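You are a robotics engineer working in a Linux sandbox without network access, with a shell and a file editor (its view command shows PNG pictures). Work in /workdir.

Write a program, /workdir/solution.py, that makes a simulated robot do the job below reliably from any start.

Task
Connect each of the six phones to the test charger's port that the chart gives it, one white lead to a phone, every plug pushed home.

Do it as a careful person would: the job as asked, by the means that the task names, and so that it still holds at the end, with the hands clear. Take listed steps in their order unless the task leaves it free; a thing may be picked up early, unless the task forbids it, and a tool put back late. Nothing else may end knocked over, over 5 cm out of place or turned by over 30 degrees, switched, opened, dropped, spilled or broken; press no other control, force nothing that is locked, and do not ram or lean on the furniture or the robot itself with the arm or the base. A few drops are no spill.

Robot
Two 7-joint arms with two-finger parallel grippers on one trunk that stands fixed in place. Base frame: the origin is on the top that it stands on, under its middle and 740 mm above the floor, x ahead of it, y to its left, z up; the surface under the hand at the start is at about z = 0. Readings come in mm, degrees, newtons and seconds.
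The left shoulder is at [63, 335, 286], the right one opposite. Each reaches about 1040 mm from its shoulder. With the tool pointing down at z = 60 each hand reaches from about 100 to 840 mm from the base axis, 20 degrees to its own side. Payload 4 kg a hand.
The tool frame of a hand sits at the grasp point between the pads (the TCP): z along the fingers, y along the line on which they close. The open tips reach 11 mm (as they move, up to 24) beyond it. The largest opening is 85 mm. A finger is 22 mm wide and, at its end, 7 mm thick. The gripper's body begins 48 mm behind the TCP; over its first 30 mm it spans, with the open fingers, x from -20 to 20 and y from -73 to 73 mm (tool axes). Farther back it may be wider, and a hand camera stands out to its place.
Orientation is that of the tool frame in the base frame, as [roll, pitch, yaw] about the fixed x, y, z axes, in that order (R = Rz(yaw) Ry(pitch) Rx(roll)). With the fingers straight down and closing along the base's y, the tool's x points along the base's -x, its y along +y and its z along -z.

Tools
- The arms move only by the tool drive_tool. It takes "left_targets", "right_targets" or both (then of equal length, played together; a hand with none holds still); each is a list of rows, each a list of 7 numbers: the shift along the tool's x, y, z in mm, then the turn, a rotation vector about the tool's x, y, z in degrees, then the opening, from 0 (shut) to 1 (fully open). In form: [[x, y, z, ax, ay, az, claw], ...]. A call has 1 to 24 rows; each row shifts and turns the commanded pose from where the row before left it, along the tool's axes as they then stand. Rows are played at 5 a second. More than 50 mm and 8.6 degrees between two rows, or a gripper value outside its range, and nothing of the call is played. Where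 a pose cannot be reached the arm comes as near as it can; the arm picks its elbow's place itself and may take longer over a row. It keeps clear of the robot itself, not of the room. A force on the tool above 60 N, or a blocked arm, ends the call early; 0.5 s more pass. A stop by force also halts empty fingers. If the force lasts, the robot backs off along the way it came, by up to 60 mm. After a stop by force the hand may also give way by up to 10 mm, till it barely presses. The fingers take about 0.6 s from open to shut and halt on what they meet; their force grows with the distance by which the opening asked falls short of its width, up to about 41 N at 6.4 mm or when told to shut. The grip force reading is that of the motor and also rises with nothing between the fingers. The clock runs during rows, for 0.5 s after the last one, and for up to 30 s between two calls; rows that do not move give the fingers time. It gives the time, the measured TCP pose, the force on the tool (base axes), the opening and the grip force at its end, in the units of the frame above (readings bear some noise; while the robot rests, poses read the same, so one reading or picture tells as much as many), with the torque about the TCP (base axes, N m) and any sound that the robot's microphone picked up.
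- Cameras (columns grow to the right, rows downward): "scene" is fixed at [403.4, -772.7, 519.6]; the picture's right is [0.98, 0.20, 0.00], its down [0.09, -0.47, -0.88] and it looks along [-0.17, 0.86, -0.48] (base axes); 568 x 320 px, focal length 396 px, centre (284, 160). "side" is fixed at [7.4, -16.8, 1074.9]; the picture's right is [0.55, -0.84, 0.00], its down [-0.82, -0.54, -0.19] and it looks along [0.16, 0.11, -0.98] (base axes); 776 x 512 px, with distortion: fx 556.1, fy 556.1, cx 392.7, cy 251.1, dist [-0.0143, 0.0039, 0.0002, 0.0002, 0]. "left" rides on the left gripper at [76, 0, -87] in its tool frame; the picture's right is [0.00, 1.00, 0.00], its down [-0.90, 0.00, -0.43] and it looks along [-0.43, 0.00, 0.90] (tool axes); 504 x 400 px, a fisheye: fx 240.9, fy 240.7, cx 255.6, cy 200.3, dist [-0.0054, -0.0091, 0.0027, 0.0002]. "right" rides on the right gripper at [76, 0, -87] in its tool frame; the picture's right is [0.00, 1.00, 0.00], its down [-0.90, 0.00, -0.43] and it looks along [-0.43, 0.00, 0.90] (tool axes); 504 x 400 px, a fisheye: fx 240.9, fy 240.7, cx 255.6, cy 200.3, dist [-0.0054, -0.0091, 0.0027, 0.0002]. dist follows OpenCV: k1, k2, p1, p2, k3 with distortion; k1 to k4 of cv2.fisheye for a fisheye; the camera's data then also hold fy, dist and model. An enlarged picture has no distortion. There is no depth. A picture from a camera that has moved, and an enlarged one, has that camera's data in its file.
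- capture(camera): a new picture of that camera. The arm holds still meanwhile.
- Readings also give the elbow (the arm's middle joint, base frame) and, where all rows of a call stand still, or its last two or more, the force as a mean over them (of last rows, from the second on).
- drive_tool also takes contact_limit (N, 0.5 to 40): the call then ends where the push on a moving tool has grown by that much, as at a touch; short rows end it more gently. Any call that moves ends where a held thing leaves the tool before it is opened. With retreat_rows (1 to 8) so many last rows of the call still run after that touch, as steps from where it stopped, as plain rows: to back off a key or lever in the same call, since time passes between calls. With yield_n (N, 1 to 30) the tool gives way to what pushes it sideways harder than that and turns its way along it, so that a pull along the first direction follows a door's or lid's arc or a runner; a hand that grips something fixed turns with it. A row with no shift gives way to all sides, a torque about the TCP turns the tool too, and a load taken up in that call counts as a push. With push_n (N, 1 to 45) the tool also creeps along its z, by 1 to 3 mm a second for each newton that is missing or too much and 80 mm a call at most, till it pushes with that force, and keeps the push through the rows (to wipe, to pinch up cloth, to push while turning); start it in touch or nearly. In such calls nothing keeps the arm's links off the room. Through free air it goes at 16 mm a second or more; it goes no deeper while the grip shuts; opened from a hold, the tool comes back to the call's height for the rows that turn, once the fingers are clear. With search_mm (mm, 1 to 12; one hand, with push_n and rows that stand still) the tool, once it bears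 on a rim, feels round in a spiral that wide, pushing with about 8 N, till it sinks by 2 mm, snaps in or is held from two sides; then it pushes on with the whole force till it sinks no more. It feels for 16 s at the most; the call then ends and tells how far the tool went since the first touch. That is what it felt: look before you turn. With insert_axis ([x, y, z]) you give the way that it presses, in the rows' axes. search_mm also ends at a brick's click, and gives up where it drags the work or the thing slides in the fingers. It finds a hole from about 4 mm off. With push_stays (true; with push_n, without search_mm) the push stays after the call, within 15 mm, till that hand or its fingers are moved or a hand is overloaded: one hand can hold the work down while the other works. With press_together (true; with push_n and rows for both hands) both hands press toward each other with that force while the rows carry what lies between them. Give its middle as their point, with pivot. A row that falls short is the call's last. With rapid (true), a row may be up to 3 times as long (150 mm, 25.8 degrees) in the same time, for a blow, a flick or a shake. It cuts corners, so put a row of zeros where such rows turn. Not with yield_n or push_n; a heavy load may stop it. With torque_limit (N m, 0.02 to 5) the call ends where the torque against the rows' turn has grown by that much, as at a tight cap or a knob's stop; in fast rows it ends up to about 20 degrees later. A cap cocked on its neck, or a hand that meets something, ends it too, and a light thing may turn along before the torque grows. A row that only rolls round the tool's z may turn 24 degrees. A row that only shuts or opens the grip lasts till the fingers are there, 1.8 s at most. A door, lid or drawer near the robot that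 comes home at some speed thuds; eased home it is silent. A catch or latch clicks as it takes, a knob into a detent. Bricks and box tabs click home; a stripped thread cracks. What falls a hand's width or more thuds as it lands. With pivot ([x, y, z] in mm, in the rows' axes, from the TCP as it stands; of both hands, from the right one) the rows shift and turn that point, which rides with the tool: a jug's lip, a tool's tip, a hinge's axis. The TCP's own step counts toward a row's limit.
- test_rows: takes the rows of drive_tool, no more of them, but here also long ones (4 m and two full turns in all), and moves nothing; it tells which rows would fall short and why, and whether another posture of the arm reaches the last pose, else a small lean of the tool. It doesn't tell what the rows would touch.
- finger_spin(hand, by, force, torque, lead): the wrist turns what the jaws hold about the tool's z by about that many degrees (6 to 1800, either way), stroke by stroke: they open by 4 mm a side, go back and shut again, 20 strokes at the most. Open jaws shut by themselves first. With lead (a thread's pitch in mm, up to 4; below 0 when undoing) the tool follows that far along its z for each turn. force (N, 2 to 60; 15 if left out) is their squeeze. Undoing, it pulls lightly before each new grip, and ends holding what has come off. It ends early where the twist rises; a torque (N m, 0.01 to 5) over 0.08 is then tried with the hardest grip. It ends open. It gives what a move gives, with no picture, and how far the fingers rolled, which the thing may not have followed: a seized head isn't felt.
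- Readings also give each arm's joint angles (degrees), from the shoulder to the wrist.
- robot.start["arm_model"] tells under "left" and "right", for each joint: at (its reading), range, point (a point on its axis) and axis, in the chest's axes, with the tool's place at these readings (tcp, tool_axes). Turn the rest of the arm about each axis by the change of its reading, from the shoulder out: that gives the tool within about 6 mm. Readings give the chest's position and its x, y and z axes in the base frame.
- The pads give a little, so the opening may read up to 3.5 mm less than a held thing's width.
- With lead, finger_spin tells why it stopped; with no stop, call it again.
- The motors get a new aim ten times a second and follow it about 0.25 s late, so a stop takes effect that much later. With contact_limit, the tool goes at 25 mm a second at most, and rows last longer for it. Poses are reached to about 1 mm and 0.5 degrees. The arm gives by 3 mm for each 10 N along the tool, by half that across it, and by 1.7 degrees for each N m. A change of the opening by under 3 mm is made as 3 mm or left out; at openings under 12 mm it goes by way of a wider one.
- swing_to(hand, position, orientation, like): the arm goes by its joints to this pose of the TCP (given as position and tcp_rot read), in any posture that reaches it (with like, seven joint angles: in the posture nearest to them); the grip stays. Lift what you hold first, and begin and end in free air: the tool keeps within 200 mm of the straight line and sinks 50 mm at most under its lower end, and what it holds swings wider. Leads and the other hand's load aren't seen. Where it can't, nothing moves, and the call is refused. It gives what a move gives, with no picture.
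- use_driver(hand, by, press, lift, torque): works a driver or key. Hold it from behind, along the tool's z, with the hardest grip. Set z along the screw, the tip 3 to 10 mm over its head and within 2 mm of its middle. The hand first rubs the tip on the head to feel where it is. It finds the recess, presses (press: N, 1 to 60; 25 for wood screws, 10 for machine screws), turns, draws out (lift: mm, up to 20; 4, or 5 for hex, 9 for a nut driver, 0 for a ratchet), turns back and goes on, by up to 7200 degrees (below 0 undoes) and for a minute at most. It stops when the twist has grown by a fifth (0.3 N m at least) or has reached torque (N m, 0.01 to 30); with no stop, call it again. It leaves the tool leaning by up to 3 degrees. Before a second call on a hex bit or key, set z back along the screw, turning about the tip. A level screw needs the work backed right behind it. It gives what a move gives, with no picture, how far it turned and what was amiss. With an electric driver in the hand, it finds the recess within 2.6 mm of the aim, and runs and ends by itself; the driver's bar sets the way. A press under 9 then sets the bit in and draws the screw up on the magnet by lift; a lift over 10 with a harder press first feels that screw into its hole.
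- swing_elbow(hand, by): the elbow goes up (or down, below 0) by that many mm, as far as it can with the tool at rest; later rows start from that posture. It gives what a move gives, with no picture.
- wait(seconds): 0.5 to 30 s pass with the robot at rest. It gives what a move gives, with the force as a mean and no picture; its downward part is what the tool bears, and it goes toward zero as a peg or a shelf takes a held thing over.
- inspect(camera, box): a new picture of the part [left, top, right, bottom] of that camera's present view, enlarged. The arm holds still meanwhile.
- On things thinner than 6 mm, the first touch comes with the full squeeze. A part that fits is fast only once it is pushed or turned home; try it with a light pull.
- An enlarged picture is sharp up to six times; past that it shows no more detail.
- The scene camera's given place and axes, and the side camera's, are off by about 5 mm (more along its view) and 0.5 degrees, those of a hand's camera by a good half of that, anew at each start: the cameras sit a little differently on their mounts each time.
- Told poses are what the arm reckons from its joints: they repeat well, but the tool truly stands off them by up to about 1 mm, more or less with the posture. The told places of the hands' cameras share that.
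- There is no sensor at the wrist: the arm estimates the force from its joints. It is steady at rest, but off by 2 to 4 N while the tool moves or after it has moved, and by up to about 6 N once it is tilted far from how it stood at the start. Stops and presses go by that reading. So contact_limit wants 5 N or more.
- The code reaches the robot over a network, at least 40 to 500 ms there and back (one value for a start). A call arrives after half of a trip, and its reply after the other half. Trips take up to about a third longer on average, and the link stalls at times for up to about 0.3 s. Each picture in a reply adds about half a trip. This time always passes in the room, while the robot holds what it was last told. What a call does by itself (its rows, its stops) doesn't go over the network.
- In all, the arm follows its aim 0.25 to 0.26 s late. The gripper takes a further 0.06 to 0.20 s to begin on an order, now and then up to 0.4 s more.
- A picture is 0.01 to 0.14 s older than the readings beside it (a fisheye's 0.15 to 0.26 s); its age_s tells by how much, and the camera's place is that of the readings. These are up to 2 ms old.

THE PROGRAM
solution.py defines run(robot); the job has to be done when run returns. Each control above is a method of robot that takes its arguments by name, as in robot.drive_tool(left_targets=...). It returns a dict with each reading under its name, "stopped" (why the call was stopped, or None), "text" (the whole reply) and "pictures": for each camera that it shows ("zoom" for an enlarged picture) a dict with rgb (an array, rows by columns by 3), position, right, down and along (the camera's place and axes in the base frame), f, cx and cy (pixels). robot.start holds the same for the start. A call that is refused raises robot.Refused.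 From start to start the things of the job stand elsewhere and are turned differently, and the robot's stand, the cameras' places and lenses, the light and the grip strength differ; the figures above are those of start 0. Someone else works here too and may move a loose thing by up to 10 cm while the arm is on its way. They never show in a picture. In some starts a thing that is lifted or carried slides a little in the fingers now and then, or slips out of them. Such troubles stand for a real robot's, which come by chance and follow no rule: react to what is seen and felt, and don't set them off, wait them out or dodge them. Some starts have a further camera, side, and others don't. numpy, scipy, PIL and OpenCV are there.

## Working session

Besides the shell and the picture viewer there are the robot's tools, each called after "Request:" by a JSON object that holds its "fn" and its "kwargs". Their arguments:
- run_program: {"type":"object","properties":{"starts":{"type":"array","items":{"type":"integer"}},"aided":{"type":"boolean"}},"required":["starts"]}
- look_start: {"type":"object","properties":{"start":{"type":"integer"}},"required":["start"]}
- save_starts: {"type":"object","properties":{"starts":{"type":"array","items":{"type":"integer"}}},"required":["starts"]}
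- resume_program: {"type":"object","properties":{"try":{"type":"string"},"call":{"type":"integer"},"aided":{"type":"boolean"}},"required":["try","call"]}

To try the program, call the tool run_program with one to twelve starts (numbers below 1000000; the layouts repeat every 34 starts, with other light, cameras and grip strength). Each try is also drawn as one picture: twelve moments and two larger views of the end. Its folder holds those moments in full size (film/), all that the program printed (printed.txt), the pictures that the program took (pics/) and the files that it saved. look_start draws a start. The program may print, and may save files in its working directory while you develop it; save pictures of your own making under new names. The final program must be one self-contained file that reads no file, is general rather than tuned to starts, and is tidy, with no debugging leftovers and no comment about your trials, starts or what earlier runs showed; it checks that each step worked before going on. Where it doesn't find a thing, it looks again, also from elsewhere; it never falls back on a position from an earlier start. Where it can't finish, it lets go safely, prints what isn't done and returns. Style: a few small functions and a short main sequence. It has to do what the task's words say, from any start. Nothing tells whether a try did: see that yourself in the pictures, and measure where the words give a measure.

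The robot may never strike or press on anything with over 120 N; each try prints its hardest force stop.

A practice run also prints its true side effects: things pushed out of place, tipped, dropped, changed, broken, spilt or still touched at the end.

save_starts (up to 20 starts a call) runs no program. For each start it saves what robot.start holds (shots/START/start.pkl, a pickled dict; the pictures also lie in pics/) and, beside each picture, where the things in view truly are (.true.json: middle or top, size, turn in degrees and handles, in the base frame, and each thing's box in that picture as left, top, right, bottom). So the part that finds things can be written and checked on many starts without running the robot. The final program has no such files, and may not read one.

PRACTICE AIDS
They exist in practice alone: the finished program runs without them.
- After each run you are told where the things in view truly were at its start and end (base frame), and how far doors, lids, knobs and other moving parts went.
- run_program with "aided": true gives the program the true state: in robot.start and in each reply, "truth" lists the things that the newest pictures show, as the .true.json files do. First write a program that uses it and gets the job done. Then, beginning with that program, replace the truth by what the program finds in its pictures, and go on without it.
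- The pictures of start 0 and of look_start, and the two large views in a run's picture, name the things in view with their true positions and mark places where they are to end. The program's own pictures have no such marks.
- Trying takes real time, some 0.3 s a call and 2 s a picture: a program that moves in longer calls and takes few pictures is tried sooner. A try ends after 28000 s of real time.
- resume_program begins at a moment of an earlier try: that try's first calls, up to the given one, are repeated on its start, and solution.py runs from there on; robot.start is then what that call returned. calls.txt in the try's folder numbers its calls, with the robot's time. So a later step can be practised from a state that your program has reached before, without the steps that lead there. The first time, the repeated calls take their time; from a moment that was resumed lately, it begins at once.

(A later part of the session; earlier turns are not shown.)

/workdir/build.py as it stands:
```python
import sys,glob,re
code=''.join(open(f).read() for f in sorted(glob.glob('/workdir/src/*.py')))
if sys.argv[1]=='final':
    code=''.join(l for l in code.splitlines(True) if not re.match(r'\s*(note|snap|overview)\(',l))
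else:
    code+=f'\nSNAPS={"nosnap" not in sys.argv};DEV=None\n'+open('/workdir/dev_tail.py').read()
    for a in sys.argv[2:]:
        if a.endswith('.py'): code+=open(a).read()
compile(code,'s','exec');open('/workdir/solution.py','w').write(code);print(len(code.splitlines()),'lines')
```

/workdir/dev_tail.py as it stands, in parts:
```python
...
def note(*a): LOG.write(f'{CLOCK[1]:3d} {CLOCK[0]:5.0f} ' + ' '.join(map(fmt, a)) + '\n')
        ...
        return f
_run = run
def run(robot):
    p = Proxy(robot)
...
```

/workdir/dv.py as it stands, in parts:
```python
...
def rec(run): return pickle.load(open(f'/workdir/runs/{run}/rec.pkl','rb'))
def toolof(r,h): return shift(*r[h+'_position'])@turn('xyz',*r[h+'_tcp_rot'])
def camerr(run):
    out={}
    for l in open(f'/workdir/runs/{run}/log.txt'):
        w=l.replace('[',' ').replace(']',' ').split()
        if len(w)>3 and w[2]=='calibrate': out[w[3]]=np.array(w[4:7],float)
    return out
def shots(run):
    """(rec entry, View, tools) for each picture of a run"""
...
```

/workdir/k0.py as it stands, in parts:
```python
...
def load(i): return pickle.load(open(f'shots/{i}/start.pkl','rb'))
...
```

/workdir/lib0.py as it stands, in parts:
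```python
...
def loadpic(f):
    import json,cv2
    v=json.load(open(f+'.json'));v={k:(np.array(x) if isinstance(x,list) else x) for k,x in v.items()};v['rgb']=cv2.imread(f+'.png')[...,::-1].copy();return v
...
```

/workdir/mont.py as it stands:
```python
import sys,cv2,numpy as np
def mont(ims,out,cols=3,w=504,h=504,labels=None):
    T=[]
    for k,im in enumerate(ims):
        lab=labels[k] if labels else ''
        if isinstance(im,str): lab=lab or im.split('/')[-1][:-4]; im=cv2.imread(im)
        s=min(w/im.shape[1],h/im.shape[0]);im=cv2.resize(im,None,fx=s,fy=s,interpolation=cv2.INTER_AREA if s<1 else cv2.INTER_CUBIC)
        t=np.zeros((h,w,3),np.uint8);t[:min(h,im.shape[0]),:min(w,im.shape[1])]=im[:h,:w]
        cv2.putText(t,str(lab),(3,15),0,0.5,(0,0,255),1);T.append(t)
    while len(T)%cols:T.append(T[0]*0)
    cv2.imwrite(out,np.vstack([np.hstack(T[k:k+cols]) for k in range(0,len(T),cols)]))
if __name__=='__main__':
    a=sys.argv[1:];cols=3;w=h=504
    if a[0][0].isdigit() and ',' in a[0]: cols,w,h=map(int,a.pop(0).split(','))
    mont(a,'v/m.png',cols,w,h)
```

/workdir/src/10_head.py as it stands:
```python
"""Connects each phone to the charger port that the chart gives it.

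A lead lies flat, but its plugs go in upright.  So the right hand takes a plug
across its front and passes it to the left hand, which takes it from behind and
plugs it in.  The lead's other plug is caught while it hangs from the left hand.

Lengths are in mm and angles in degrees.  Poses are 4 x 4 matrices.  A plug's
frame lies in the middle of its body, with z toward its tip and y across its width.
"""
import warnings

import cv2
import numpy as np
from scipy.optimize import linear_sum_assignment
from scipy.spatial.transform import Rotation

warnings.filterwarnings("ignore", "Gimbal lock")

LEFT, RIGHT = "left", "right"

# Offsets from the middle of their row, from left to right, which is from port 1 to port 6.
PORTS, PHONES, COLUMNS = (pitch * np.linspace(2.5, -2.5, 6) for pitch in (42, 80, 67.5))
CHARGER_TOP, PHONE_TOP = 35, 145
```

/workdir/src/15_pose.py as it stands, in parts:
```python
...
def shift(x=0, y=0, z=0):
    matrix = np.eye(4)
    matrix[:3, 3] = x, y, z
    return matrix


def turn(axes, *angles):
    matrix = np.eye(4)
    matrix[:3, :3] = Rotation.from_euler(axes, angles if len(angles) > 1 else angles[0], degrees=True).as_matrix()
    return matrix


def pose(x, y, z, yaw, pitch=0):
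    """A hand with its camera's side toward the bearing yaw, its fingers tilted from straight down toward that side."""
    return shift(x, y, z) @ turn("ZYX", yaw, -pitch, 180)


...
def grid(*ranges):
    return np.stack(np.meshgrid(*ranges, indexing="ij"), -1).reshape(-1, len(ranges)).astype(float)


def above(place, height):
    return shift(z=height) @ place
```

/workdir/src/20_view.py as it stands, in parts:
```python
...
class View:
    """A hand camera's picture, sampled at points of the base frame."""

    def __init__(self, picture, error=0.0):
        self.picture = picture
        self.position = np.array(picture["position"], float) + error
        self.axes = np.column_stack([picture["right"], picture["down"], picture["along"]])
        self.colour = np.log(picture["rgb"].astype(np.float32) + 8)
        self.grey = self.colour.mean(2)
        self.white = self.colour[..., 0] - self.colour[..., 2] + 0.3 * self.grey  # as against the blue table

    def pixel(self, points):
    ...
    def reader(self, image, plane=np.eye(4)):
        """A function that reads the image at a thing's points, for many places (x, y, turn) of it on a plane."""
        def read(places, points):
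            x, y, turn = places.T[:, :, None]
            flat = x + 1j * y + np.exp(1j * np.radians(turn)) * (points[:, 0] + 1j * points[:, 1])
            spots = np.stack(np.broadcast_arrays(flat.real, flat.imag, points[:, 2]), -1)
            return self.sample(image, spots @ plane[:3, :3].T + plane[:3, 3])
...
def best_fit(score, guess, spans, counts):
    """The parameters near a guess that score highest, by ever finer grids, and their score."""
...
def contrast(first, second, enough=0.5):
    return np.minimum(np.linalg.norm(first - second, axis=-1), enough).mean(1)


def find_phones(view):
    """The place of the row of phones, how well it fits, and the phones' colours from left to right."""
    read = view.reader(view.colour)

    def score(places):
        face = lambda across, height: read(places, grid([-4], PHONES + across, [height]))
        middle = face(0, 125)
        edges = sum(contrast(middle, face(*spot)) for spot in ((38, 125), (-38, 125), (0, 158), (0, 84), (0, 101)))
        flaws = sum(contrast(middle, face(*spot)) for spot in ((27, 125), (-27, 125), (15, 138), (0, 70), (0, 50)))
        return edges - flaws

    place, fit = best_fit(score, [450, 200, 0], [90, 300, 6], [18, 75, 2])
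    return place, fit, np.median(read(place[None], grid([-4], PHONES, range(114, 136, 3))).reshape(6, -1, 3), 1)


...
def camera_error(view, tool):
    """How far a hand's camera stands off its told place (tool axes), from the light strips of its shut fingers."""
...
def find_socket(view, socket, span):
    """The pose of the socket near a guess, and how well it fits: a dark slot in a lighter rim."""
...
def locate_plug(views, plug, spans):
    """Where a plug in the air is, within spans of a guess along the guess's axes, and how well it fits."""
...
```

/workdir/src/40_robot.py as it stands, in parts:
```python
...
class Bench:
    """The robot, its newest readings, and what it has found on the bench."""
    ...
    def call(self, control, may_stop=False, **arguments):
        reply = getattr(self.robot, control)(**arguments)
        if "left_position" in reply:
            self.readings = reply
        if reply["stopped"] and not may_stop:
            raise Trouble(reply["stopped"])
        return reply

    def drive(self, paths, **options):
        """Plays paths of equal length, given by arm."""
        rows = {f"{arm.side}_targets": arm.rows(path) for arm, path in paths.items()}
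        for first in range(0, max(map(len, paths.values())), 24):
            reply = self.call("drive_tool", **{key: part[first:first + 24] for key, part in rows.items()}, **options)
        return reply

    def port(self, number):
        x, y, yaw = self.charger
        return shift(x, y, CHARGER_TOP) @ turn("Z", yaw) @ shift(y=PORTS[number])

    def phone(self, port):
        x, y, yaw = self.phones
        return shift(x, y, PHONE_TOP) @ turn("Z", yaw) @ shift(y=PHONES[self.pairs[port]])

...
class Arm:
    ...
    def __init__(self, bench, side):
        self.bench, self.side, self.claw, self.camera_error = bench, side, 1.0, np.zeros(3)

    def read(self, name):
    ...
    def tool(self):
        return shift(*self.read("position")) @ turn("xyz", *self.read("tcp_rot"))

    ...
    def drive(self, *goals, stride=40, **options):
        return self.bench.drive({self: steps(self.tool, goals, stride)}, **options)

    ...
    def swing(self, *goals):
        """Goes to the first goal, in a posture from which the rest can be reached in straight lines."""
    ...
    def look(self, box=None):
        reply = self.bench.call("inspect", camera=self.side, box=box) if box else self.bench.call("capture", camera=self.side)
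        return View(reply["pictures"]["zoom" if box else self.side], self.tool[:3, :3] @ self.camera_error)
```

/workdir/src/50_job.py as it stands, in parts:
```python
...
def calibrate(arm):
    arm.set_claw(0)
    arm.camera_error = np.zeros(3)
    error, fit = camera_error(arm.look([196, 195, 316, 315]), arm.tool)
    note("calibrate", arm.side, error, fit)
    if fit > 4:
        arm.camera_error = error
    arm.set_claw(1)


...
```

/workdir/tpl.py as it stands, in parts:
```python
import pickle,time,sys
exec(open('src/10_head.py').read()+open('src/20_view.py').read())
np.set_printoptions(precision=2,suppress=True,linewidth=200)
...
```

Request:
{"fn": "run_program", "kwargs": {"starts": [0,4,8], "aided": true}}

```text
start 0: the program ran to its end; ended at 249 s after 102 calls; force stops 0; side effects: cr lead5 a is still touched; cr lead5 b is still touched; cr lead5 is still touched; picture: runs/016_start0/film.png
truly, at the start (base frame, mm): white charging lead middle [184.0, 283.0, 2.0]; charging lead plug middle [154.0, 182.0, 4.0], turned -16.0 degrees; charging lead plug middle [194.0, 170.0, 4.0], turned -16.0 degrees; white charging lead middle [239.0, 362.0, 2.0]; charging lead plug middle [210.0, 256.0, 4.0], turned -4.0 degrees; charging lead plug middle [252.0, 252.0, 4.0], turned -4.0 degrees; white charging lead middle [379.0, 320.0, 2.0]; charging lead plug middle [306.0, 240.0, 4.0], turned -34.0 degrees; charging lead plug middle [341.0, 216.0, 4.0], turned -34.0 degrees; white charging lead middle [82.0, -174.0, 2.0]; charging lead plug middle [97.0, -65.0, 4.0], turned -19.0 degrees; charging lead plug middle [136.0, -79.0, 4.0], turned -19.0 degrees; white charging lead middle [217.0, -187.0, 2.0]; charging lead plug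 middle [185.0, -81.0, 4.0], turned 6.0 degrees; charging lead plug middle [227.0, -77.0, 4.0], turned 6.0 degrees; white charging lead middle [315.0, -290.0, 2.0]
truly, at the end (base frame, mm): white charging lead middle [184.0, 283.0, 2.0]; charging lead plug middle [154.0, 182.0, 4.0], turned -16.0 degrees; charging lead plug middle [194.0, 170.0, 4.0], turned -16.0 degrees; white charging lead middle [239.0, 362.0, 2.0]; charging lead plug middle [210.0, 256.0, 4.0], turned -4.0 degrees; charging lead plug middle [252.0, 252.0, 4.0], turned -4.0 degrees; white charging lead middle [379.0, 320.0, 2.0]; charging lead plug middle [306.0, 240.0, 4.0], turned -34.0 degrees; charging lead plug middle [341.0, 216.0, 4.0], turned -34.0 degrees; white charging lead middle [82.0, -174.0, 2.0]; charging lead plug middle [97.0, -65.0, 4.0], turned -19.0 degrees; charging lead plug middle [136.0, -79.0, 4.0], turned -19.0 degrees; white charging lead middle [385.0, 89.0, 144.0]; charging lead plug middle [334.0, 129.0, 51.0], turned 89.0 degrees; charging lead plug middle [417.0, 165.0, 159.0], turned -87.0 degrees; white charging lead middle [360.0, 121.0, 190.0]

start 4: the program ran to its end; ended at 130 s after 45 calls; force stops 0; side effects: cr lead4 a is still touched; cr lead4 b is still touched; picture: runs/016_start4/film.png
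truly, at the start (base frame, mm): white charging lead middle [145.0, 407.0, 2.0]; charging lead plug middle [162.0, 298.0, 4.0], turned 20.0 degrees; charging lead plug middle [201.0, 312.0, 4.0], turned 20.0 degrees; white charging lead middle [263.0, 359.0, 2.0]; charging lead plug middle [245.0, 250.0, 4.0], turned 2.0 degrees; charging lead plug middle [287.0, 252.0, 4.0], turned 2.0 degrees; white charging lead middle [417.0, 382.0, 2.0]; charging lead plug middle [383.0, 279.0, 4.0], turned -11.0 degrees; charging lead plug middle [424.0, 271.0, 4.0], turned -11.0 degrees; white charging lead middle [164.0, -148.0, 2.0]; charging lead plug middle [178.0, -39.0, 4.0], turned -18.0 degrees; charging lead plug middle [218.0, -52.0, 4.0], turned -18.0 degrees; white charging lead middle [257.0, -146.0, 2.0]; charging lead plug middle [263.0, -35.0, 4.0], turned -14.0 degrees; charging lead plug middle [304.0, -46.0, 4.0], turned -14.0 degrees; white charging lead middle [427.0, -209.0, 2.0]
truly, at the end (base frame, mm): white charging lead middle [145.0, 407.0, 2.0]; charging lead plug middle [162.0, 298.0, 4.0], turned 20.0 degrees; charging lead plug middle [201.0, 312.0, 4.0], turned 20.0 degrees; white charging lead middle [263.0, 359.0, 2.0]; charging lead plug middle [245.0, 250.0, 4.0], turned 2.0 degrees; charging lead plug middle [287.0, 252.0, 4.0], turned 2.0 degrees; white charging lead middle [417.0, 382.0, 2.0]; charging lead plug middle [383.0, 279.0, 4.0], turned -11.0 degrees; charging lead plug middle [424.0, 271.0, 4.0], turned -11.0 degrees; white charging lead middle [164.0, -148.0, 2.0]; charging lead plug middle [178.0, -39.0, 4.0], turned -18.0 degrees; charging lead plug middle [218.0, -52.0, 4.0], turned -18.0 degrees; white charging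 lead middle [358.0, 230.0, 154.0]; charging lead plug middle [465.0, 212.0, 163.0], turned -90.0 degrees; charging lead plug middle [268.0, 160.0, 126.0], turned 90.0 degrees; white charging lead middle [427.0, -209.0, 2.0]

start 8: the program ran to its end; ended at 261 s after 110 calls; force stops 0; side effects: cr lead4 a is still touched; picture: runs/016_start8/film.png
truly, at the start (base frame, mm): white charging lead middle [162.0, 283.0, 2.0]; charging lead plug middle [131.0, 177.0, 4.0], turned -5.0 degrees; charging lead plug middle [173.0, 174.0, 4.0], turned -5.0 degrees; white charging lead middle [219.0, 175.0, 2.0]; charging lead plug middle [210.0, 65.0, 4.0], turned 7.0 degrees; charging lead plug middle [252.0, 70.0, 4.0], turned 7.0 degrees; white charging lead middle [368.0, 322.0, 2.0]; charging lead plug middle [372.0, 212.0, 4.0], turned 13.0 degrees; charging lead plug middle [413.0, 222.0, 4.0], turned 13.0 degrees; white charging lead middle [172.0, -221.0, 2.0]; charging lead plug middle [192.0, -112.0, 4.0], turned -22.0 degrees; charging lead plug middle [231.0, -128.0, 4.0], turned -22.0 degrees; white charging lead middle [251.0, -297.0, 2.0]; charging lead plug middle [259.0, -187.0, 4.0], turned -15.0 degrees; charging lead plug middle [300.0, -198.0, 4.0], turned -15.0 degrees; white charging lead middle [375.0, -328.0, 2.0]
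truly, at the end (base frame, mm): white charging lead middle [162.0, 283.0, 2.0]; charging lead plug middle [131.0, 177.0, 4.0], turned -5.0 degrees; charging lead plug middle [173.0, 174.0, 4.0], turned -5.0 degrees; white charging lead middle [219.0, 175.0, 2.0]; charging lead plug middle [210.0, 65.0, 4.0], turned 7.0 degrees; charging lead plug middle [252.0, 70.0, 4.0], turned 7.0 degrees; white charging lead middle [368.0, 322.0, 2.0]; charging lead plug middle [372.0, 212.0, 4.0], turned 13.0 degrees; charging lead plug middle [413.0, 222.0, 4.0], turned 13.0 degrees; white charging lead middle [428.0, 54.0, 130.0]; charging lead plug middle [368.0, 110.0, 51.0], turned 87.0 degrees; charging lead plug middle [467.0, 114.0, 159.0], turned -88.0 degrees; white charging lead middle [392.0, 85.0, 166.0]; charging lead plug middle [275.0, 25.0, 122.0], turned 89.0 degrees; charging lead plug middle [467.0, 195.0, 159.0], turned -90.0 degrees; white charging lead middle [375.0, -328.0, 2.0]
```

```bash
cd /workdir; cat > lg.sh <<'E'
# lg.sh run [first_line] : compact log
grep -v -E "^    |^  File|Traceback|^$" /workdir/runs/$1/log.txt | tail -n +${2:-1} | sed 's/it sank and bears again, or is held from two sides/sank/; s/; the commanded pose is now the measured one//; s/stopped in row/row/; s/<run_path>.//; s/drive_tool //' | cut -c1-${3:-150}
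E
bash lg.sh 016_start0 4 | grep -v -E "plugs|pick"; echo; bash lg.sh 016_start4 8; echo;  bash lg.sh 016_start8 8 | grep -v -E "plugs|pick"
```

```text
 18    50 closed right [13.3]
 28    79 closed left [13.3]
 38   104 hanging at [271.7 109.8 126.8] [6.7 21.3 1.8] 0.52 [1.29 -1.28 -100.0]
 40   108 closed right [7.7]
 42   111 socket [417.1 164.7 145.0] 2.28
 44   113 touch [0.44 0.47 -6.3]
 45   117   !  heard: snap
 45   117 pushed [2.8 -0.43 0.10] True row 5 (left hand): sank
 54   132 closed left [13.3]
 59   139 socket [335.0 126.9 35.0] 1.74
 61   141 touch [0.64 0.14 -7.4]
 62   147   !  heard: snap
 62   147 pushed [1.18 2.7 -1.00] True row 5 (left hand): sank
 76   180 closed right [13.3]
 85   203 closed left [12.9]
 94   223 hanging at [269.6 48.0 121.5] [4.6 1.48 -3.5] 0.62 [5.4 -6.2 -99.7]
 96   227 closed right [7.3]
 98   230 socket [418.3 244.8 145.0] 2.27
100   232 touch [-0.12 0.44 -6.4]
101   249 pushed [3.3 3.5 -4.3] False None
Trouble: the plug did not go home
102   249 END real 587.45

 37   104 hanging at [267.7 163.3 123.5] [2.7 4.8 -1.50] 0.61 [0.00 -0.00 -100.0]
 39   108 closed right [7.6]
 41   110 socket [466.7 215.3 145.0] 2.35
 43   113 touch [0.17 0.16 -5.7]
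 44   130 pushed [-1.43 3.6 -4.1] False None
Trouble: the plug did not go home
 45   130 END real 277.55

 28    77 closed left [13.3]
 38   103 hanging at [270.7 94.8 122.4] [5.7 27.4 -2.6] 0.55 [3.4 -3.6 -99.9]
 40   108 closed right [7.6]
 42   111 socket [466.5 115.3 145.0] 1.10
 44   113 touch [0.78 -0.17 -5.1]
 45   116   !  heard: snap
 45   116 pushed [2.3 0.72 0.00] True row 5 (left hand): sank
 54   133 closed left [13.3]
 59   140 socket [366.7 112.3 35.0] 1.76
 61   142 touch [0.16 -0.06 -4.1]
 62   148   !  heard: snap
 62   148 pushed [-2.2 -2.5 2.5] True row 5 (left hand): sank
 76   184 closed right [13.3]
 85   206 closed left [13.3]
 94   226 hanging at [267.9 36.5 122.8] [2.9 11.1 -2.2] 0.58 [7.3 -9.1 -99.3]
 96   230 closed right [7.2]
 98   234 socket [468.0 195.2 145.0] 0.18
100   236 touch [0.02 0.23 -5.0]
101   244   !  heard: snap
101   244 pushed [2.1 0.92 -0.50] True row 5 (left hand): sank
110   261 closed left [0.00]
Trouble: the left hand did not get the plug
110   261 END real 582.26
```

```bash
cd /workdir; python3 - <<'E'
exec(open('/workdir/dv.py').read())
from mont import mont
S=shots('016_start8');A=[v for v in S if v.r['n'] in (41,46,50,51,58,63,97,106,107)]
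S0=shots('016_start0');A+=[v for v in S0 if v.r['n'] in (97,102)]+[v for v in shots('016_start4') if v.r['n'] in (45,)]
print([(v.r['n'],v.cam) for v in S])
mont([v.file for v in A],'v/m.png',4,340,340,labels=[f"{v.file.split('/')[3][4:]} {v.r['n']} {v.cam}" for v in A])
E
```

```text
[(3, 'left'), (7, 'right'), (9, 'right'), (11, 'right'), (14, 'right'), (17, 'right'), (23, 'right'), (25, 'left'), (36, 'right'), (38, 'right'), (42, 'left'), (46, 'left'), (50, 'left'), (51, 'right'), (59, 'left'), (63, 'left'), (67, 'side'), (70, 'right'), (73, 'right'), (80, 'right'), (82, 'left'), (92, 'right'), (94, 'right'), (98, 'left'), (102, 'left'), (106, 'left'), (107, 'right')]
```

View /workdir/v/m.png

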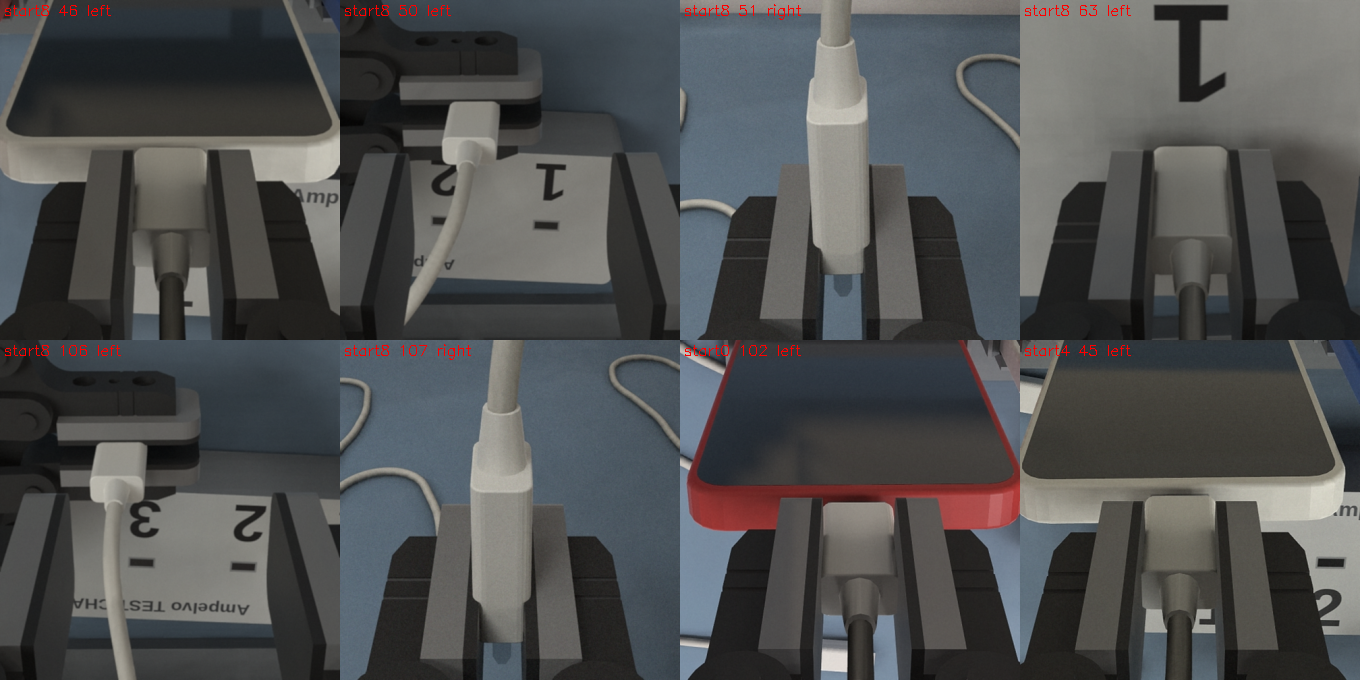

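```bash
cd /workdir; python3 - <<'E'
exec(open('/workdir/dv.py').read())
from mont import mont
A=[]
for run,ns in(('016_start8',(42,59,98)),('016_start0',(42,59,98)),('016_start4',(41,))):
    L={int(l.split()[0]):l for l in open(f'runs/{run}/log.txt') if ' socket [' in l}
    for v in shots(run):
        if v.r['n'] in ns:
            p=np.array(L[v.r['n']].split('[')[1].split(']')[0].split(),float);im=v.picture['rgb'][...,::-1].copy()
            c=v.pixel(p+np.array([[-1.65,-4.6,0],[1.65,-4.6,0],[1.65,4.6,0],[-1.65,4.6,0]]))
            for q in c: cv2.circle(im,tuple(int(x) for x in q),2,(0,255,255),-1)
            A.append(im[100:440,82:422]);print(run,v.r['n'],v.picture.get('age_s'),camerr(run)['left'],(np.linalg.inv(v.T['left'])@[*v.picture['position'],1])[:3],v.T['left'][:3,3])
mont(A,'v/m.png',4,340,340)
E
```

```text
016_start8 42 0.196 [-0.33  1.11  3.2 ] [ 76.19  -1.35 -86.6 ] [472.9 113.1 212.7]
016_start8 59 0.192 [-0.33  1.11  3.2 ] [ 76.76   1.1  -86.77] [369.9 107.7 101.8]
016_start8 98 0.183 [-0.33  1.11  3.2 ] [ 76.14  -1.3  -86.53] [474.1 193.3 213.2]
016_start0 42 0.187 [ 1.7 -3.1  3.5] [ 75.95   1.25 -86.77] [423.1 164.5 211.1]
016_start0 59 0.193 [ 1.7 -3.1  3.5] [ 76.84  -1.25 -87.04] [336.1 129.8 102. ]
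016_start0 98 0.2 [ 1.7 -3.1  3.5] [ 75.9    1.72 -86.56] [423.1 243.7 211.7]
016_start4 41 0.208 [3.9 2.5 1.7] [ 75.15  -1.08 -87.03] [471.7 216.4 212.8]
```

View /workdir/v/m.png

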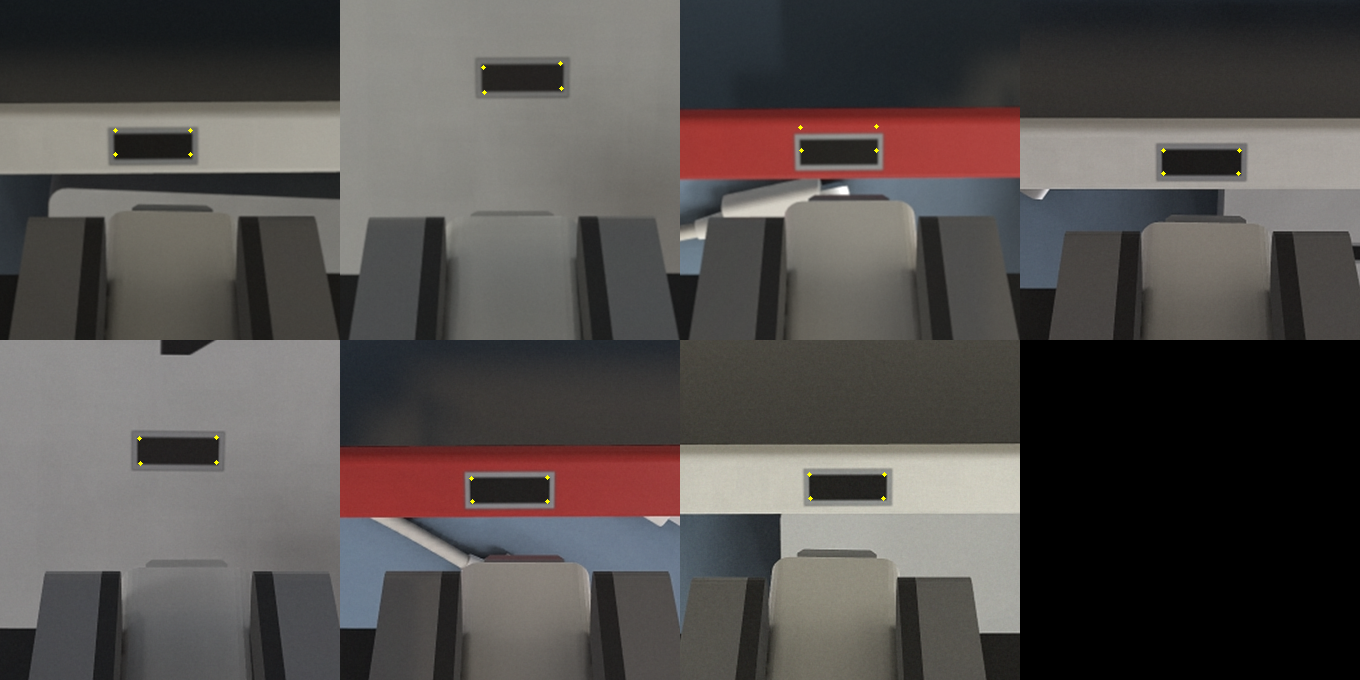

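```bash
cd /workdir; python3 - <<'E'
exec(open('/workdir/dv.py').read())
for run in ('016_start8','016_start0','016_start4'):
    for v in shots(run):
        if v.cam=='side': continue
        M=np.linalg.inv(v.T[v.cam]);raw=v.picture
        P=[t for t in v.r.get('truth') or [] if 'plug' in t['name'] and t['centre'][2]>60]
        if v.r['n']<52 and run=='016_start8' or v.r['n'] in(92,94,106,107): print(run[4:],v.r['n'],v.cam[0],v.last['clock'],(M@[*raw['position'],1])[:3],M[:3,:3]@raw['along']*100,[(*map(int,t['centre']),int(t['yaw']),t['tilt']) for t in P])
E
```

```text
start8 3 l 10.0 [ 76.38  -1.55 -86.85] [-43.12  -0.17  90.22] []
start8 7 r 18.1 [ 76.22   0.2  -87.06] [-42.93  -0.03  90.32] []
start8 9 r 20.0 [ 76.29   0.2  -87.13] [-42.93  -0.03  90.31] []
start8 11 r 22.8 [ 76.62   0.15 -86.89] [-42.96  -0.18  90.3 ] []
start8 14 r 35.8 [ 75.95   0.17 -86.83] [-43.05   0.05  90.27] []
start8 17 r 44.3 [ 76.35   0.25 -86.97] [-43.05   0.07  90.26] []
start8 23 r 67.3 [ 76.48  -0.38 -86.53] [-42.92   0.06  90.32] [(272, 209, 125, -15, 2), (265, 161, 453, 179, 30)]
start8 25 l 72.4 [ 75.39   0.35 -87.38] [-43.18   0.12  90.2 ] [(272, 209, 125, -15, 2), (265, 161, 454, 179, 30)]
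start8 36 r 101.7 [ 76.48  -0.29 -86.34] [-42.99   0.1   90.29] [(272, 88, 127, 67, 3), (309, 66, 447, -92, 4)]
start8 38 r 103.0 [ 76.45   0.17 -86.43] [-43.01  -0.21  90.28] [(272, 83, 127, 68, 2), (309, 66, 447, -92, 4)]
start8 42 l 110.7 [ 76.19  -1.35 -86.6 ] [-43.11  -0.04  90.23] [(270, 85, 127, 91, 3), (472, 113, 189, -91, 1)]
start8 46 l 116.5 [ 75.86  -1.05 -86.7 ] [-43.03  -0.25  90.27] [(270, 85, 127, 90, 3), (468, 115, 159, -91, 0)]
start8 50 l 128.2 [ 76.8    1.85 -87.  ] [-42.93   0.06  90.31] [(270, 85, 127, 90, 2), (467, 114, 159, -91, 1)]
start8 51 r 128.2 [ 76.28  -0.25 -86.53] [-42.9   -0.06  90.33] [(271, 85, 127, 90, 2), (467, 114, 159, -91, 1)]
start8 92 r 225.1 [ 76.49  -0.11 -86.65] [-43.02   0.05  90.28] [(467, 114, 159, -88, 0), (269, 33, 125, 112, 4), (311, 23, 446, -91, 7)]
start8 94 r 226.4 [ 76.33  -0.73 -86.08] [-42.92  -0.08  90.33] [(467, 114, 159, -88, 0), (270, 26, 125, 113, 3), (311, 23, 446, -91, 7)]
start8 106 l 256.1 [ 76.65   1.44 -86.33] [-43.02   0.02  90.27] [(467, 114, 159, -88, 0), (268, 24, 125, 90, 1), (467, 195, 159, -90, 0)]
start8 107 r 256.1 [ 76.4   -0.45 -86.4 ] [-43.08  -0.05  90.24] [(467, 114, 159, -88, 0), (268, 24, 125, 90, 1), (467, 195, 159, -90, 0)]
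start0 92 r 222.1 [ 76.24   0.26 -87.07] [-42.91  -0.07  90.32] [(417, 165, 159, -88, 0)]
start0 94 r 223.3 [ 76.15   0.17 -86.77] [-42.94  -0.22  90.32] [(417, 165, 159, -88, 0)]
```

```bash
cd /workdir; python3 - <<'E'
import cv2,glob,numpy as np
a=cv2.imread(sorted(glob.glob('runs/016_start8/pics/*side.png'))[-1])[60:400,250:600]
import os;print(os.listdir('runs/016_start8/film'))
from mont import mont
F=sorted(glob.glob('runs/016_start8/film/*png'))
mont([a,F[-1],sorted(glob.glob('runs/016_start0/film/*png'))[-1]],'v/m.png',3,500,400)
E
```

```text
['09_202s.png', '03_67s.png', '02_41s.png', '11_261s.png', '00_0s.png', '05_106s.png', '06_119s.png', '10_229s.png', '01_23s.png', '04_78s.png', '08_171s.png', '07_149s.png']
```

View /workdir/v/m.png

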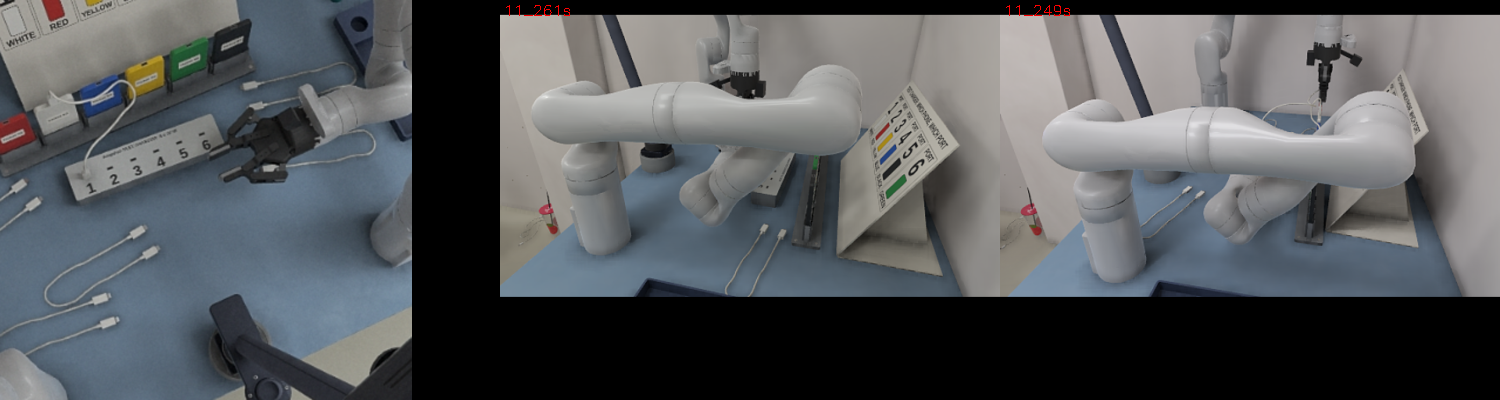

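```bash
cd /workdir
python3 - <<'E'
s=open('src/10_head.py').read()
s=s.replace("CHARGER_TOP, PHONE_TOP = 35, 145","CHARGER_TOP, PHONE_TOP = 38.5, 146.5")
open('src/10_head.py','w').write(s)
s=open('src/20_view.py').read()
s=s.replace('''    def __init__(self, picture, error=0.0):
        self.picture = picture
        self.position = np.array(picture["position"], float) + error
        self.axes = np.column_stack([picture["right"], picture["down"], picture["along"]])
''','''    def __init__(self, picture, camera):
        self.picture, self.position, self.axes = picture, camera[:3, 3], camera[:3, :3]
''')
s=s.replace("grid([-4], PHONES + across, [height])","grid([-4.5], PHONES + across, [height + 1.5])").replace("grid([-4], PHONES, range","grid([-4.5], PHONES, range")
s+='''

def find_held(view, tool, depth, wide):
    """The frame in the tool of a plug that is held from behind, by the edges of its body and its tip."""
    read = view.reader(cv2.GaussianBlur(view.colour, (0, 0), 1), tool @ turn("X", 90))
    body, tip, middle, corner = (4, 1.5, 3, 5.2) if wide else (6.5, 4.2, 0.7, 2.7)

    def score(trials):
        places = np.c_[trials[:, 0], np.full(len(trials), depth), trials[:, 1]]

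        def edge(out, along, across):
            inner, outer = (read(places, grid([out + side], [along], [-across, across])) for side in (-0.3, 0.3))
            return contrast(inner, outer, 0.3)

        flaws = sum(edge(body, along, middle) for along in np.arange(-9, 10, 1.5))
        return (edge(tip, 18.7, middle) - edge(tip, 18.7, corner) + edge(body, 11.7, middle) + edge(body, 11.3, corner)
                + edge(body, -11.7, middle) - 0.3 * flaws)

    (x, lean), fit = best_fit(score, [0, 0], [9, 20], [45, 20])
    return shift(x, 0, depth) @ turn("Y", -lean), fit
'''
open('src/20_view.py','w').write(s)
s=open('src/40_robot.py').read()
s=s.replace('''        self.bench, self.side, self.claw, self.camera_error = bench, side, 1.0, np.zeros(3)
''','''        self.bench, self.side, self.claw = bench, side, 1.0
        camera = np.eye(4)
        camera[:3] = np.column_stack([bench.readings["pictures"][side][key] for key in ("right", "down", "along", "position")])
        self.mount = np.linalg.solve(self.tool, camera)
''').replace("self.tool[:3, :3] @ self.camera_error)","self.tool @ self.mount)")
open('src/40_robot.py','w').write(s)
s=open('src/50_job.py').read()
s=s.replace("    arm.camera_error = np.zeros(3)\n","").replace("        arm.camera_error = error\n","        arm.mount = shift(*error) @ arm.mount\n").replace("if fit > 4:","if fit > 3.5:")
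open('src/50_job.py','w').write(s)
s=open('dv.py').read()
a=s.index("def camerr(")
s=s[:a]+'''def camof(p):
    c=np.eye(4);c[:3]=np.column_stack([p[k] for k in('right','down','along','position')]);return c
def shots(run,want=None):
    files=sorted(f[:-4] for f in glob.glob(f'/workdir/runs/{run}/pics/*.png') if '/000_' not in f);out=[];last=None;M={};k=-1
    for r in rec(run):
        if 'left_position' in r: last=r
        if r['name'] in('capture','inspect') and k+1<len(files):
            k+=1;h=r['args']['camera'];T={a:toolof(last,a) for a in(LEFT,RIGHT)}
            if h in T and h not in M:
                p=loadpic(files[k]);M[h]=np.linalg.solve(T[h],camof(p));M[h]=shift(*camera_error(View(p,camof(p)),T[h])[0])@M[h]
            if want is not None and not(want(r) if callable(want) else r['n'] in want): continue
            p=loadpic(files[k]);v=View(p,T[h]@M[h] if h in T else camof(p));v.file=files[k]+'.png';v.cam=h;v.T=T;v.r=r;v.last=last;v.run=run;out.append(v)
    return out
def draw(v,pts,col=(0,255,255),im=None):
    im=v.picture['rgb'][...,::-1].copy() if im is None else im
    for q in v.pixel(np.array(pts,float)): cv2.circle(im,tuple(int(round(x)) for x in q),2,col,-1)
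    return im
def boxpts(F,w=6.5,t=4): return (grid([-t,t],[-w,w],[-12,12])@F[:3,:3].T+F[:3,3])
from mont import mont
'''
open('dv.py','w').write(s)
E
python3 - <<'E'
exec(open('/workdir/dv.py').read())
A=[]
for run,ns in(('016_start8',(42,59,98)),('016_start0',(42,59,98)),('016_start4',(41,))):
    R={r['n']:r for r in rec(run)}
    for v in shots(run,ns):
        T=v.T['left'];ch=T[2,3]<150;g=T@shift(z=T[2,3]-(CHARGER_TOP if ch else PHONE_TOP))@turn('X',180)
        s,f=find_socket(v,g,12);t=time.time();H,f2=find_held(v,T,23,True);end=toolof(R[v.r['n']+3],'left')
        print(run,v.r['n'],s[:2,3],round(f,2),'held x %.1f lean %.1f fit %.2f tip %.1f'%(H[0,3],np.degrees(np.arcsin(H[0,2])),f2,(H@[0,0,19,1])[0]),'socket in final tool',(np.linalg.inv(end)@s)[:3,3],round(time.time()-t,2))
        F=T@H;A.append(draw(v,[(F@[*p,1])[:3] for p in([1.5,3,18.7],[4,-3,11.7],[4,-5.2,11.3],[4,3,-11.7])])[200:504,100:404])
for run,ns in(('016_start8',(23,25)),('016_start8',(50,51)),('016_start8',(106,107)),('016_start0',(50,51)),('016_start4',(22,23,24,25,26))):
    V=shots(run,ns);Tr=V[0].T['right'];g=Tr@shift(14,0,20)@turn('YZ',-90,180) if ns[0]<40 else pose(*(Tr@[14,0,16,1])[:3],180)
    t=time.time();F,f=locate_plug(V,g,(6,14,8));print(run,ns,(np.linalg.inv(g)@F)[:3,3],F[:3,3],round(f,2),round(time.time()-t,1),[p['centre'] for p in V[0].r['truth'] if 'plug' in p['name'] and np.linalg.norm(p['centre']-F[:3,3])<25])
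    if ns[0] in(23,106): A+=[draw(v,boxpts(F)) for v in V]
mont(A,'v/m.png',6,240,240)
E
```

```text
016_start8 42 [466.86 115.75] 2.34 held x -0.1 lean 0.7 fit 0.81 tip 0.2 socket in final tool [-2.13 -1.09 35.49] 0.07
016_start8 59 [365.59 109.16] 1.94 held x -1.3 lean -1.4 fit 0.63 tip -1.7 socket in final tool [ 2.97 -0.71 31.02] 0.07
016_start8 98 [466.87 195.37] 2.29 held x 1.2 lean 0.1 fit 0.89 tip 1.3 socket in final tool [-2.92 -0.42 36.02] 0.08
016_start0 42 [417.58 164.85] 2.35 held x 3.6 lean 12.8 fit 0.80 tip 7.8 socket in final tool [-2.38  0.25 35.41] 0.08
016_start0 59 [334.28 129.22] 2.02 held x -1.0 lean -0.3 fit 0.57 tip -1.1 socket in final tool [-0.32 -0.32 34.51] 0.08
016_start0 98 [418.58 245.28] 2.33 held x 0.4 lean 0.3 fit 0.80 tip 0.5 socket in final tool [-3.36 -3.57 39.8 ] 0.08
016_start4 41 [467.86 215.26] 2.43 held x 1.5 lean 0.7 fit 0.81 tip 1.7 socket in final tool [ 2.01 -3.42 39.64] 0.08
016_start8 (23, 25) [-1.56 -0.58 -2.  ] [265.53 162.47 455.68] 0.49 0.8 [[265.0, 161.0, 453.0]]
016_start8 (50, 51) [  1.   -10.44  -5.48] [269.7   84.05 127.6 ] 0.43 0.6 [[270.0, 85.0, 127.0]]
016_start8 (106, 107) [ -0.56 -13.94  -6.85] [268.33  22.26 129.05] 0.62 0.9 [[268.0, 24.0, 125.0]]
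016_start0 (50, 51) [-0.81 -7.71 -5.26] [271.46 102.87 131.46] 0.61 0.6 [[271.0, 104.0, 127.0]]
016_start4 (22, 23, 24, 25, 26) [ 0.89 -0.91 -1.  ] [265.87 159.15 456.44] 0.72 0.8 [[266.0, 160.0, 454.0]]
```

View /workdir/v/m.png

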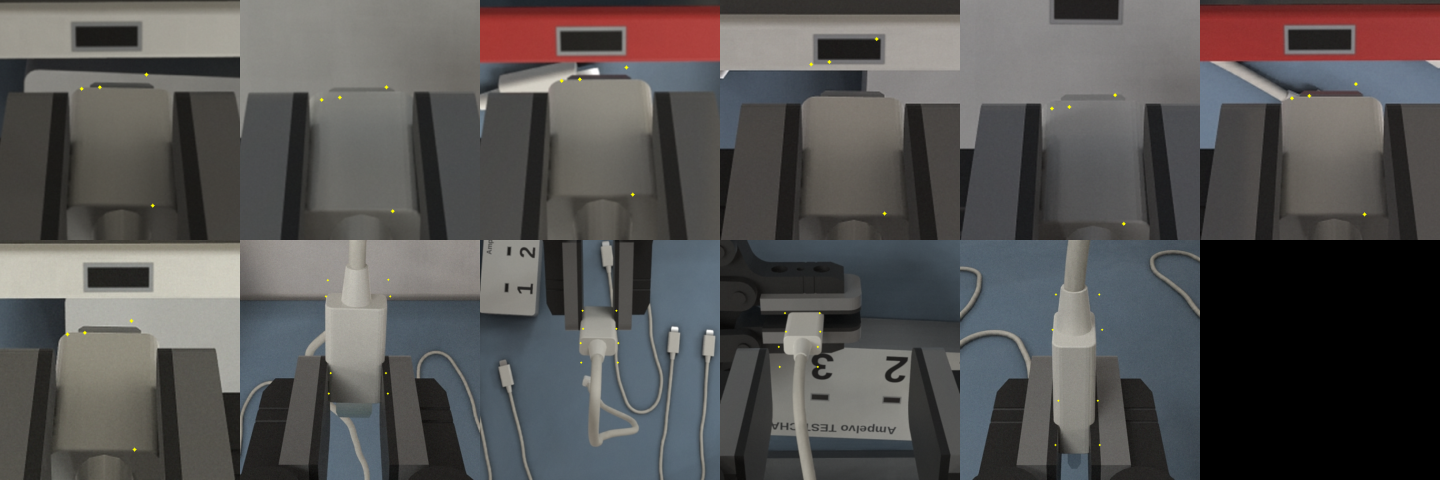

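```bash
cd /workdir; python3 - <<'E'
s=open('dev_tail.py').read()
s=s.replace("_run = run\n",'''def save_state(bench, tag):
    pickle.dump(dict(phones=bench.phones, charger=bench.charger, pairs=bench.pairs, mounts=(bench.left.mount, bench.right.mount)), open('state.pkl', 'wb'))
def resumed(robot, path, claws=(0, 0)):
    st = pickle.load(open(path, 'rb'))
    robot.start = dict(robot.start, pictures=pickle.load(open('/workdir/shots/0/start.pkl', 'rb'))['pictures'])
    b = Bench(robot); b.phones, b.charger, b.pairs = st['phones'], st['charger'], st['pairs']
    b.left.mount, b.right.mount = st['mounts']; b.left.claw, b.right.claw = claws
    return b
_run = run
''')
open('dev_tail.py','w').write(s)
exec(open('/workdir/dv.py').read())
for run,ph,ch in(('016_start4',[468.7,95.6,0],[373.9,92.9,-.6]),('016_start0',[417,45,0],[332,24,-1.2])):
    V=shots(run);M=[next(np.linalg.solve(v.T[h],np.vstack([np.c_[v.axes,v.position],[0,0,0,1]])) for v in V if v.cam==h) for h in(LEFT,RIGHT)]
    pickle.dump(dict(phones=np.array(ph),charger=np.array(ch),pairs=[1,0,3,2,5,4],mounts=M),open(f'runs/{run}/state.pkl','wb'))
E
cat > x1.py <<'E'
def DEV(robot):
    ch = robot.start['left_position'][2] < 150
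    b = resumed(robot, '/workdir/runs/016_start%d/state.pkl' % (0 if ch else 4)); L = b.left
    s, f = find_socket(L.look([214, 172, 298, 266]), b.port(0) if ch else b.phone(0), 12); note('socket', s[:3, 3], f)
    home = s @ pose(0, 0, 35, 180 if ch else 0)
    def probe(x, y, lim=6, pic=False):
        g = home @ shift(x, y, 0)
        L.drive(above(L.tool, max(home[2, 3] + 11 - L.tool[2, 3], .1)), above(g, 11))
        f0 = L.read('contact_force')
        r = L.drive(above(g, 1), contact_limit=lim, may_stop=True, stride=2)
        a = (np.linalg.inv(home) @ L.tool)[:3, 3]; f1 = L.read('contact_force')
        b.call('wait', seconds=0.5)
        note('probe', x, y, a, f1 - f0, (np.linalg.inv(home) @ L.tool)[2, 3], L.read('contact_force') - f0, bool(r['stopped']))
        if pic: L.look([214, 172, 298, 266])
    probe(0, 15, pic=True); probe(0, 15)
    c = 1 if ch else -1.5
    for x in (-2, -1.5, -1, -.5, 0, .5, 1, 1.5, 2): probe(c + x, 0, pic=x in (-2, 0, 2))
    for y in (-1.5, -1, -.5, .5, 1, 1.5): probe(c, y)
    probe(0, 15, pic=True)
E
python3 build.py dev x1.py; sed -n '39,42p' runs/016_start4/calls.txt;  sed -n '57,60p' runs/016_start0/calls.txt
```

```text
846 lines
39 107.6 s drive_tool
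40 110.2 s drive_tool
41 110.3 s inspect
42 111.4 s drive_tool
57 137.4 s drive_tool
58 138.8 s drive_tool
59 138.8 s inspect
60 139.7 s drive_tool
```

Request:
{"fn": "resume_program", "kwargs": {"try": "016_start4", "call": 40, "aided": true}}

```text
start 4: the program ran to its end; ended at 185 s after 60 calls; force stops 0; side effects: cr lead4 a is still touched; cr lead4 b is still touched; picture: runs/017_start4/film.png
truly, at the start (base frame, mm): white charging lead middle [145.0, 407.0, 2.0]; charging lead plug middle [162.0, 298.0, 4.0], turned 20.0 degrees; charging lead plug middle [201.0, 312.0, 4.0], turned 20.0 degrees; white charging lead middle [263.0, 359.0, 2.0]; charging lead plug middle [245.0, 250.0, 4.0], turned 2.0 degrees; charging lead plug middle [287.0, 252.0, 4.0], turned 2.0 degrees; white charging lead middle [417.0, 382.0, 2.0]; charging lead plug middle [383.0, 279.0, 4.0], turned -11.0 degrees; charging lead plug middle [424.0, 271.0, 4.0], turned -11.0 degrees; white charging lead middle [164.0, -148.0, 2.0]; charging lead plug middle [178.0, -39.0, 4.0], turned -18.0 degrees; charging lead plug middle [218.0, -52.0, 4.0], turned -18.0 degrees; white charging lead middle [257.0, -146.0, 2.0]; charging lead plug middle [263.0, -35.0, 4.0], turned -14.0 degrees; charging lead plug middle [304.0, -46.0, 4.0], turned -14.0 degrees; white charging lead middle [427.0, -209.0, 2.0]
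truly, at the end (base frame, mm): white charging lead middle [145.0, 407.0, 2.0]; charging lead plug middle [162.0, 298.0, 4.0], turned 20.0 degrees; charging lead plug middle [201.0, 312.0, 4.0], turned 20.0 degrees; white charging lead middle [263.0, 359.0, 2.0]; charging lead plug middle [245.0, 250.0, 4.0], turned 2.0 degrees; charging lead plug middle [287.0, 252.0, 4.0], turned 2.0 degrees; white charging lead middle [417.0, 382.0, 2.0]; charging lead plug middle [383.0, 279.0, 4.0], turned -11.0 degrees; charging lead plug middle [424.0, 271.0, 4.0], turned -11.0 degrees; white charging lead middle [164.0, -148.0, 2.0]; charging lead plug middle [178.0, -39.0, 4.0], turned -18.0 degrees; charging lead plug middle [218.0, -52.0, 4.0], turned -18.0 degrees; white charging lead middle [359.0, 228.0, 154.0]; charging lead plug middle [467.0, 210.0, 168.0], turned -90.0 degrees; charging lead plug middle [268.0, 160.0, 126.0], turned 90.0 degrees; white charging lead middle [427.0, -209.0, 2.0]
```

Request:
{"fn": "resume_program", "kwargs": {"try": "016_start0", "call": 58, "aided": true}}

```text
start 0: the program ran to its end; ended at 207 s after 60 calls; force stops 0; side effects: cr lead4 a is still touched; cr lead4 is still touched; picture: runs/018_start0/film.png
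truly, at the start (base frame, mm): white charging lead middle [184.0, 283.0, 2.0]; charging lead plug middle [154.0, 182.0, 4.0], turned -16.0 degrees; charging lead plug middle [194.0, 170.0, 4.0], turned -16.0 degrees; white charging lead middle [239.0, 362.0, 2.0]; charging lead plug middle [210.0, 256.0, 4.0], turned -4.0 degrees; charging lead plug middle [252.0, 252.0, 4.0], turned -4.0 degrees; white charging lead middle [379.0, 320.0, 2.0]; charging lead plug middle [306.0, 240.0, 4.0], turned -34.0 degrees; charging lead plug middle [341.0, 216.0, 4.0], turned -34.0 degrees; white charging lead middle [82.0, -174.0, 2.0]; charging lead plug middle [97.0, -65.0, 4.0], turned -19.0 degrees; charging lead plug middle [136.0, -79.0, 4.0], turned -19.0 degrees; white charging lead middle [217.0, -187.0, 2.0]; charging lead plug middle [185.0, -81.0, 4.0], turned 6.0 degrees; charging lead plug middle [227.0, -77.0, 4.0], turned 6.0 degrees; white charging lead middle [315.0, -290.0, 2.0]
truly, at the end (base frame, mm): white charging lead middle [184.0, 283.0, 2.0]; charging lead plug middle [154.0, 182.0, 4.0], turned -16.0 degrees; charging lead plug middle [194.0, 170.0, 4.0], turned -16.0 degrees; white charging lead middle [239.0, 362.0, 2.0]; charging lead plug middle [210.0, 256.0, 4.0], turned -4.0 degrees; charging lead plug middle [252.0, 252.0, 4.0], turned -4.0 degrees; white charging lead middle [379.0, 320.0, 2.0]; charging lead plug middle [306.0, 240.0, 4.0], turned -34.0 degrees; charging lead plug middle [341.0, 216.0, 4.0], turned -34.0 degrees; white charging lead middle [82.0, -174.0, 2.0]; charging lead plug middle [97.0, -65.0, 4.0], turned -19.0 degrees; charging lead plug middle [136.0, -79.0, 4.0], turned -19.0 degrees; white charging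 lead middle [386.0, 97.0, 142.0]; charging lead plug middle [335.0, 144.0, 57.0], turned 89.0 degrees; charging lead plug middle [417.0, 165.0, 159.0], turned -87.0 degrees; white charging lead middle [315.0, -290.0, 2.0]
```

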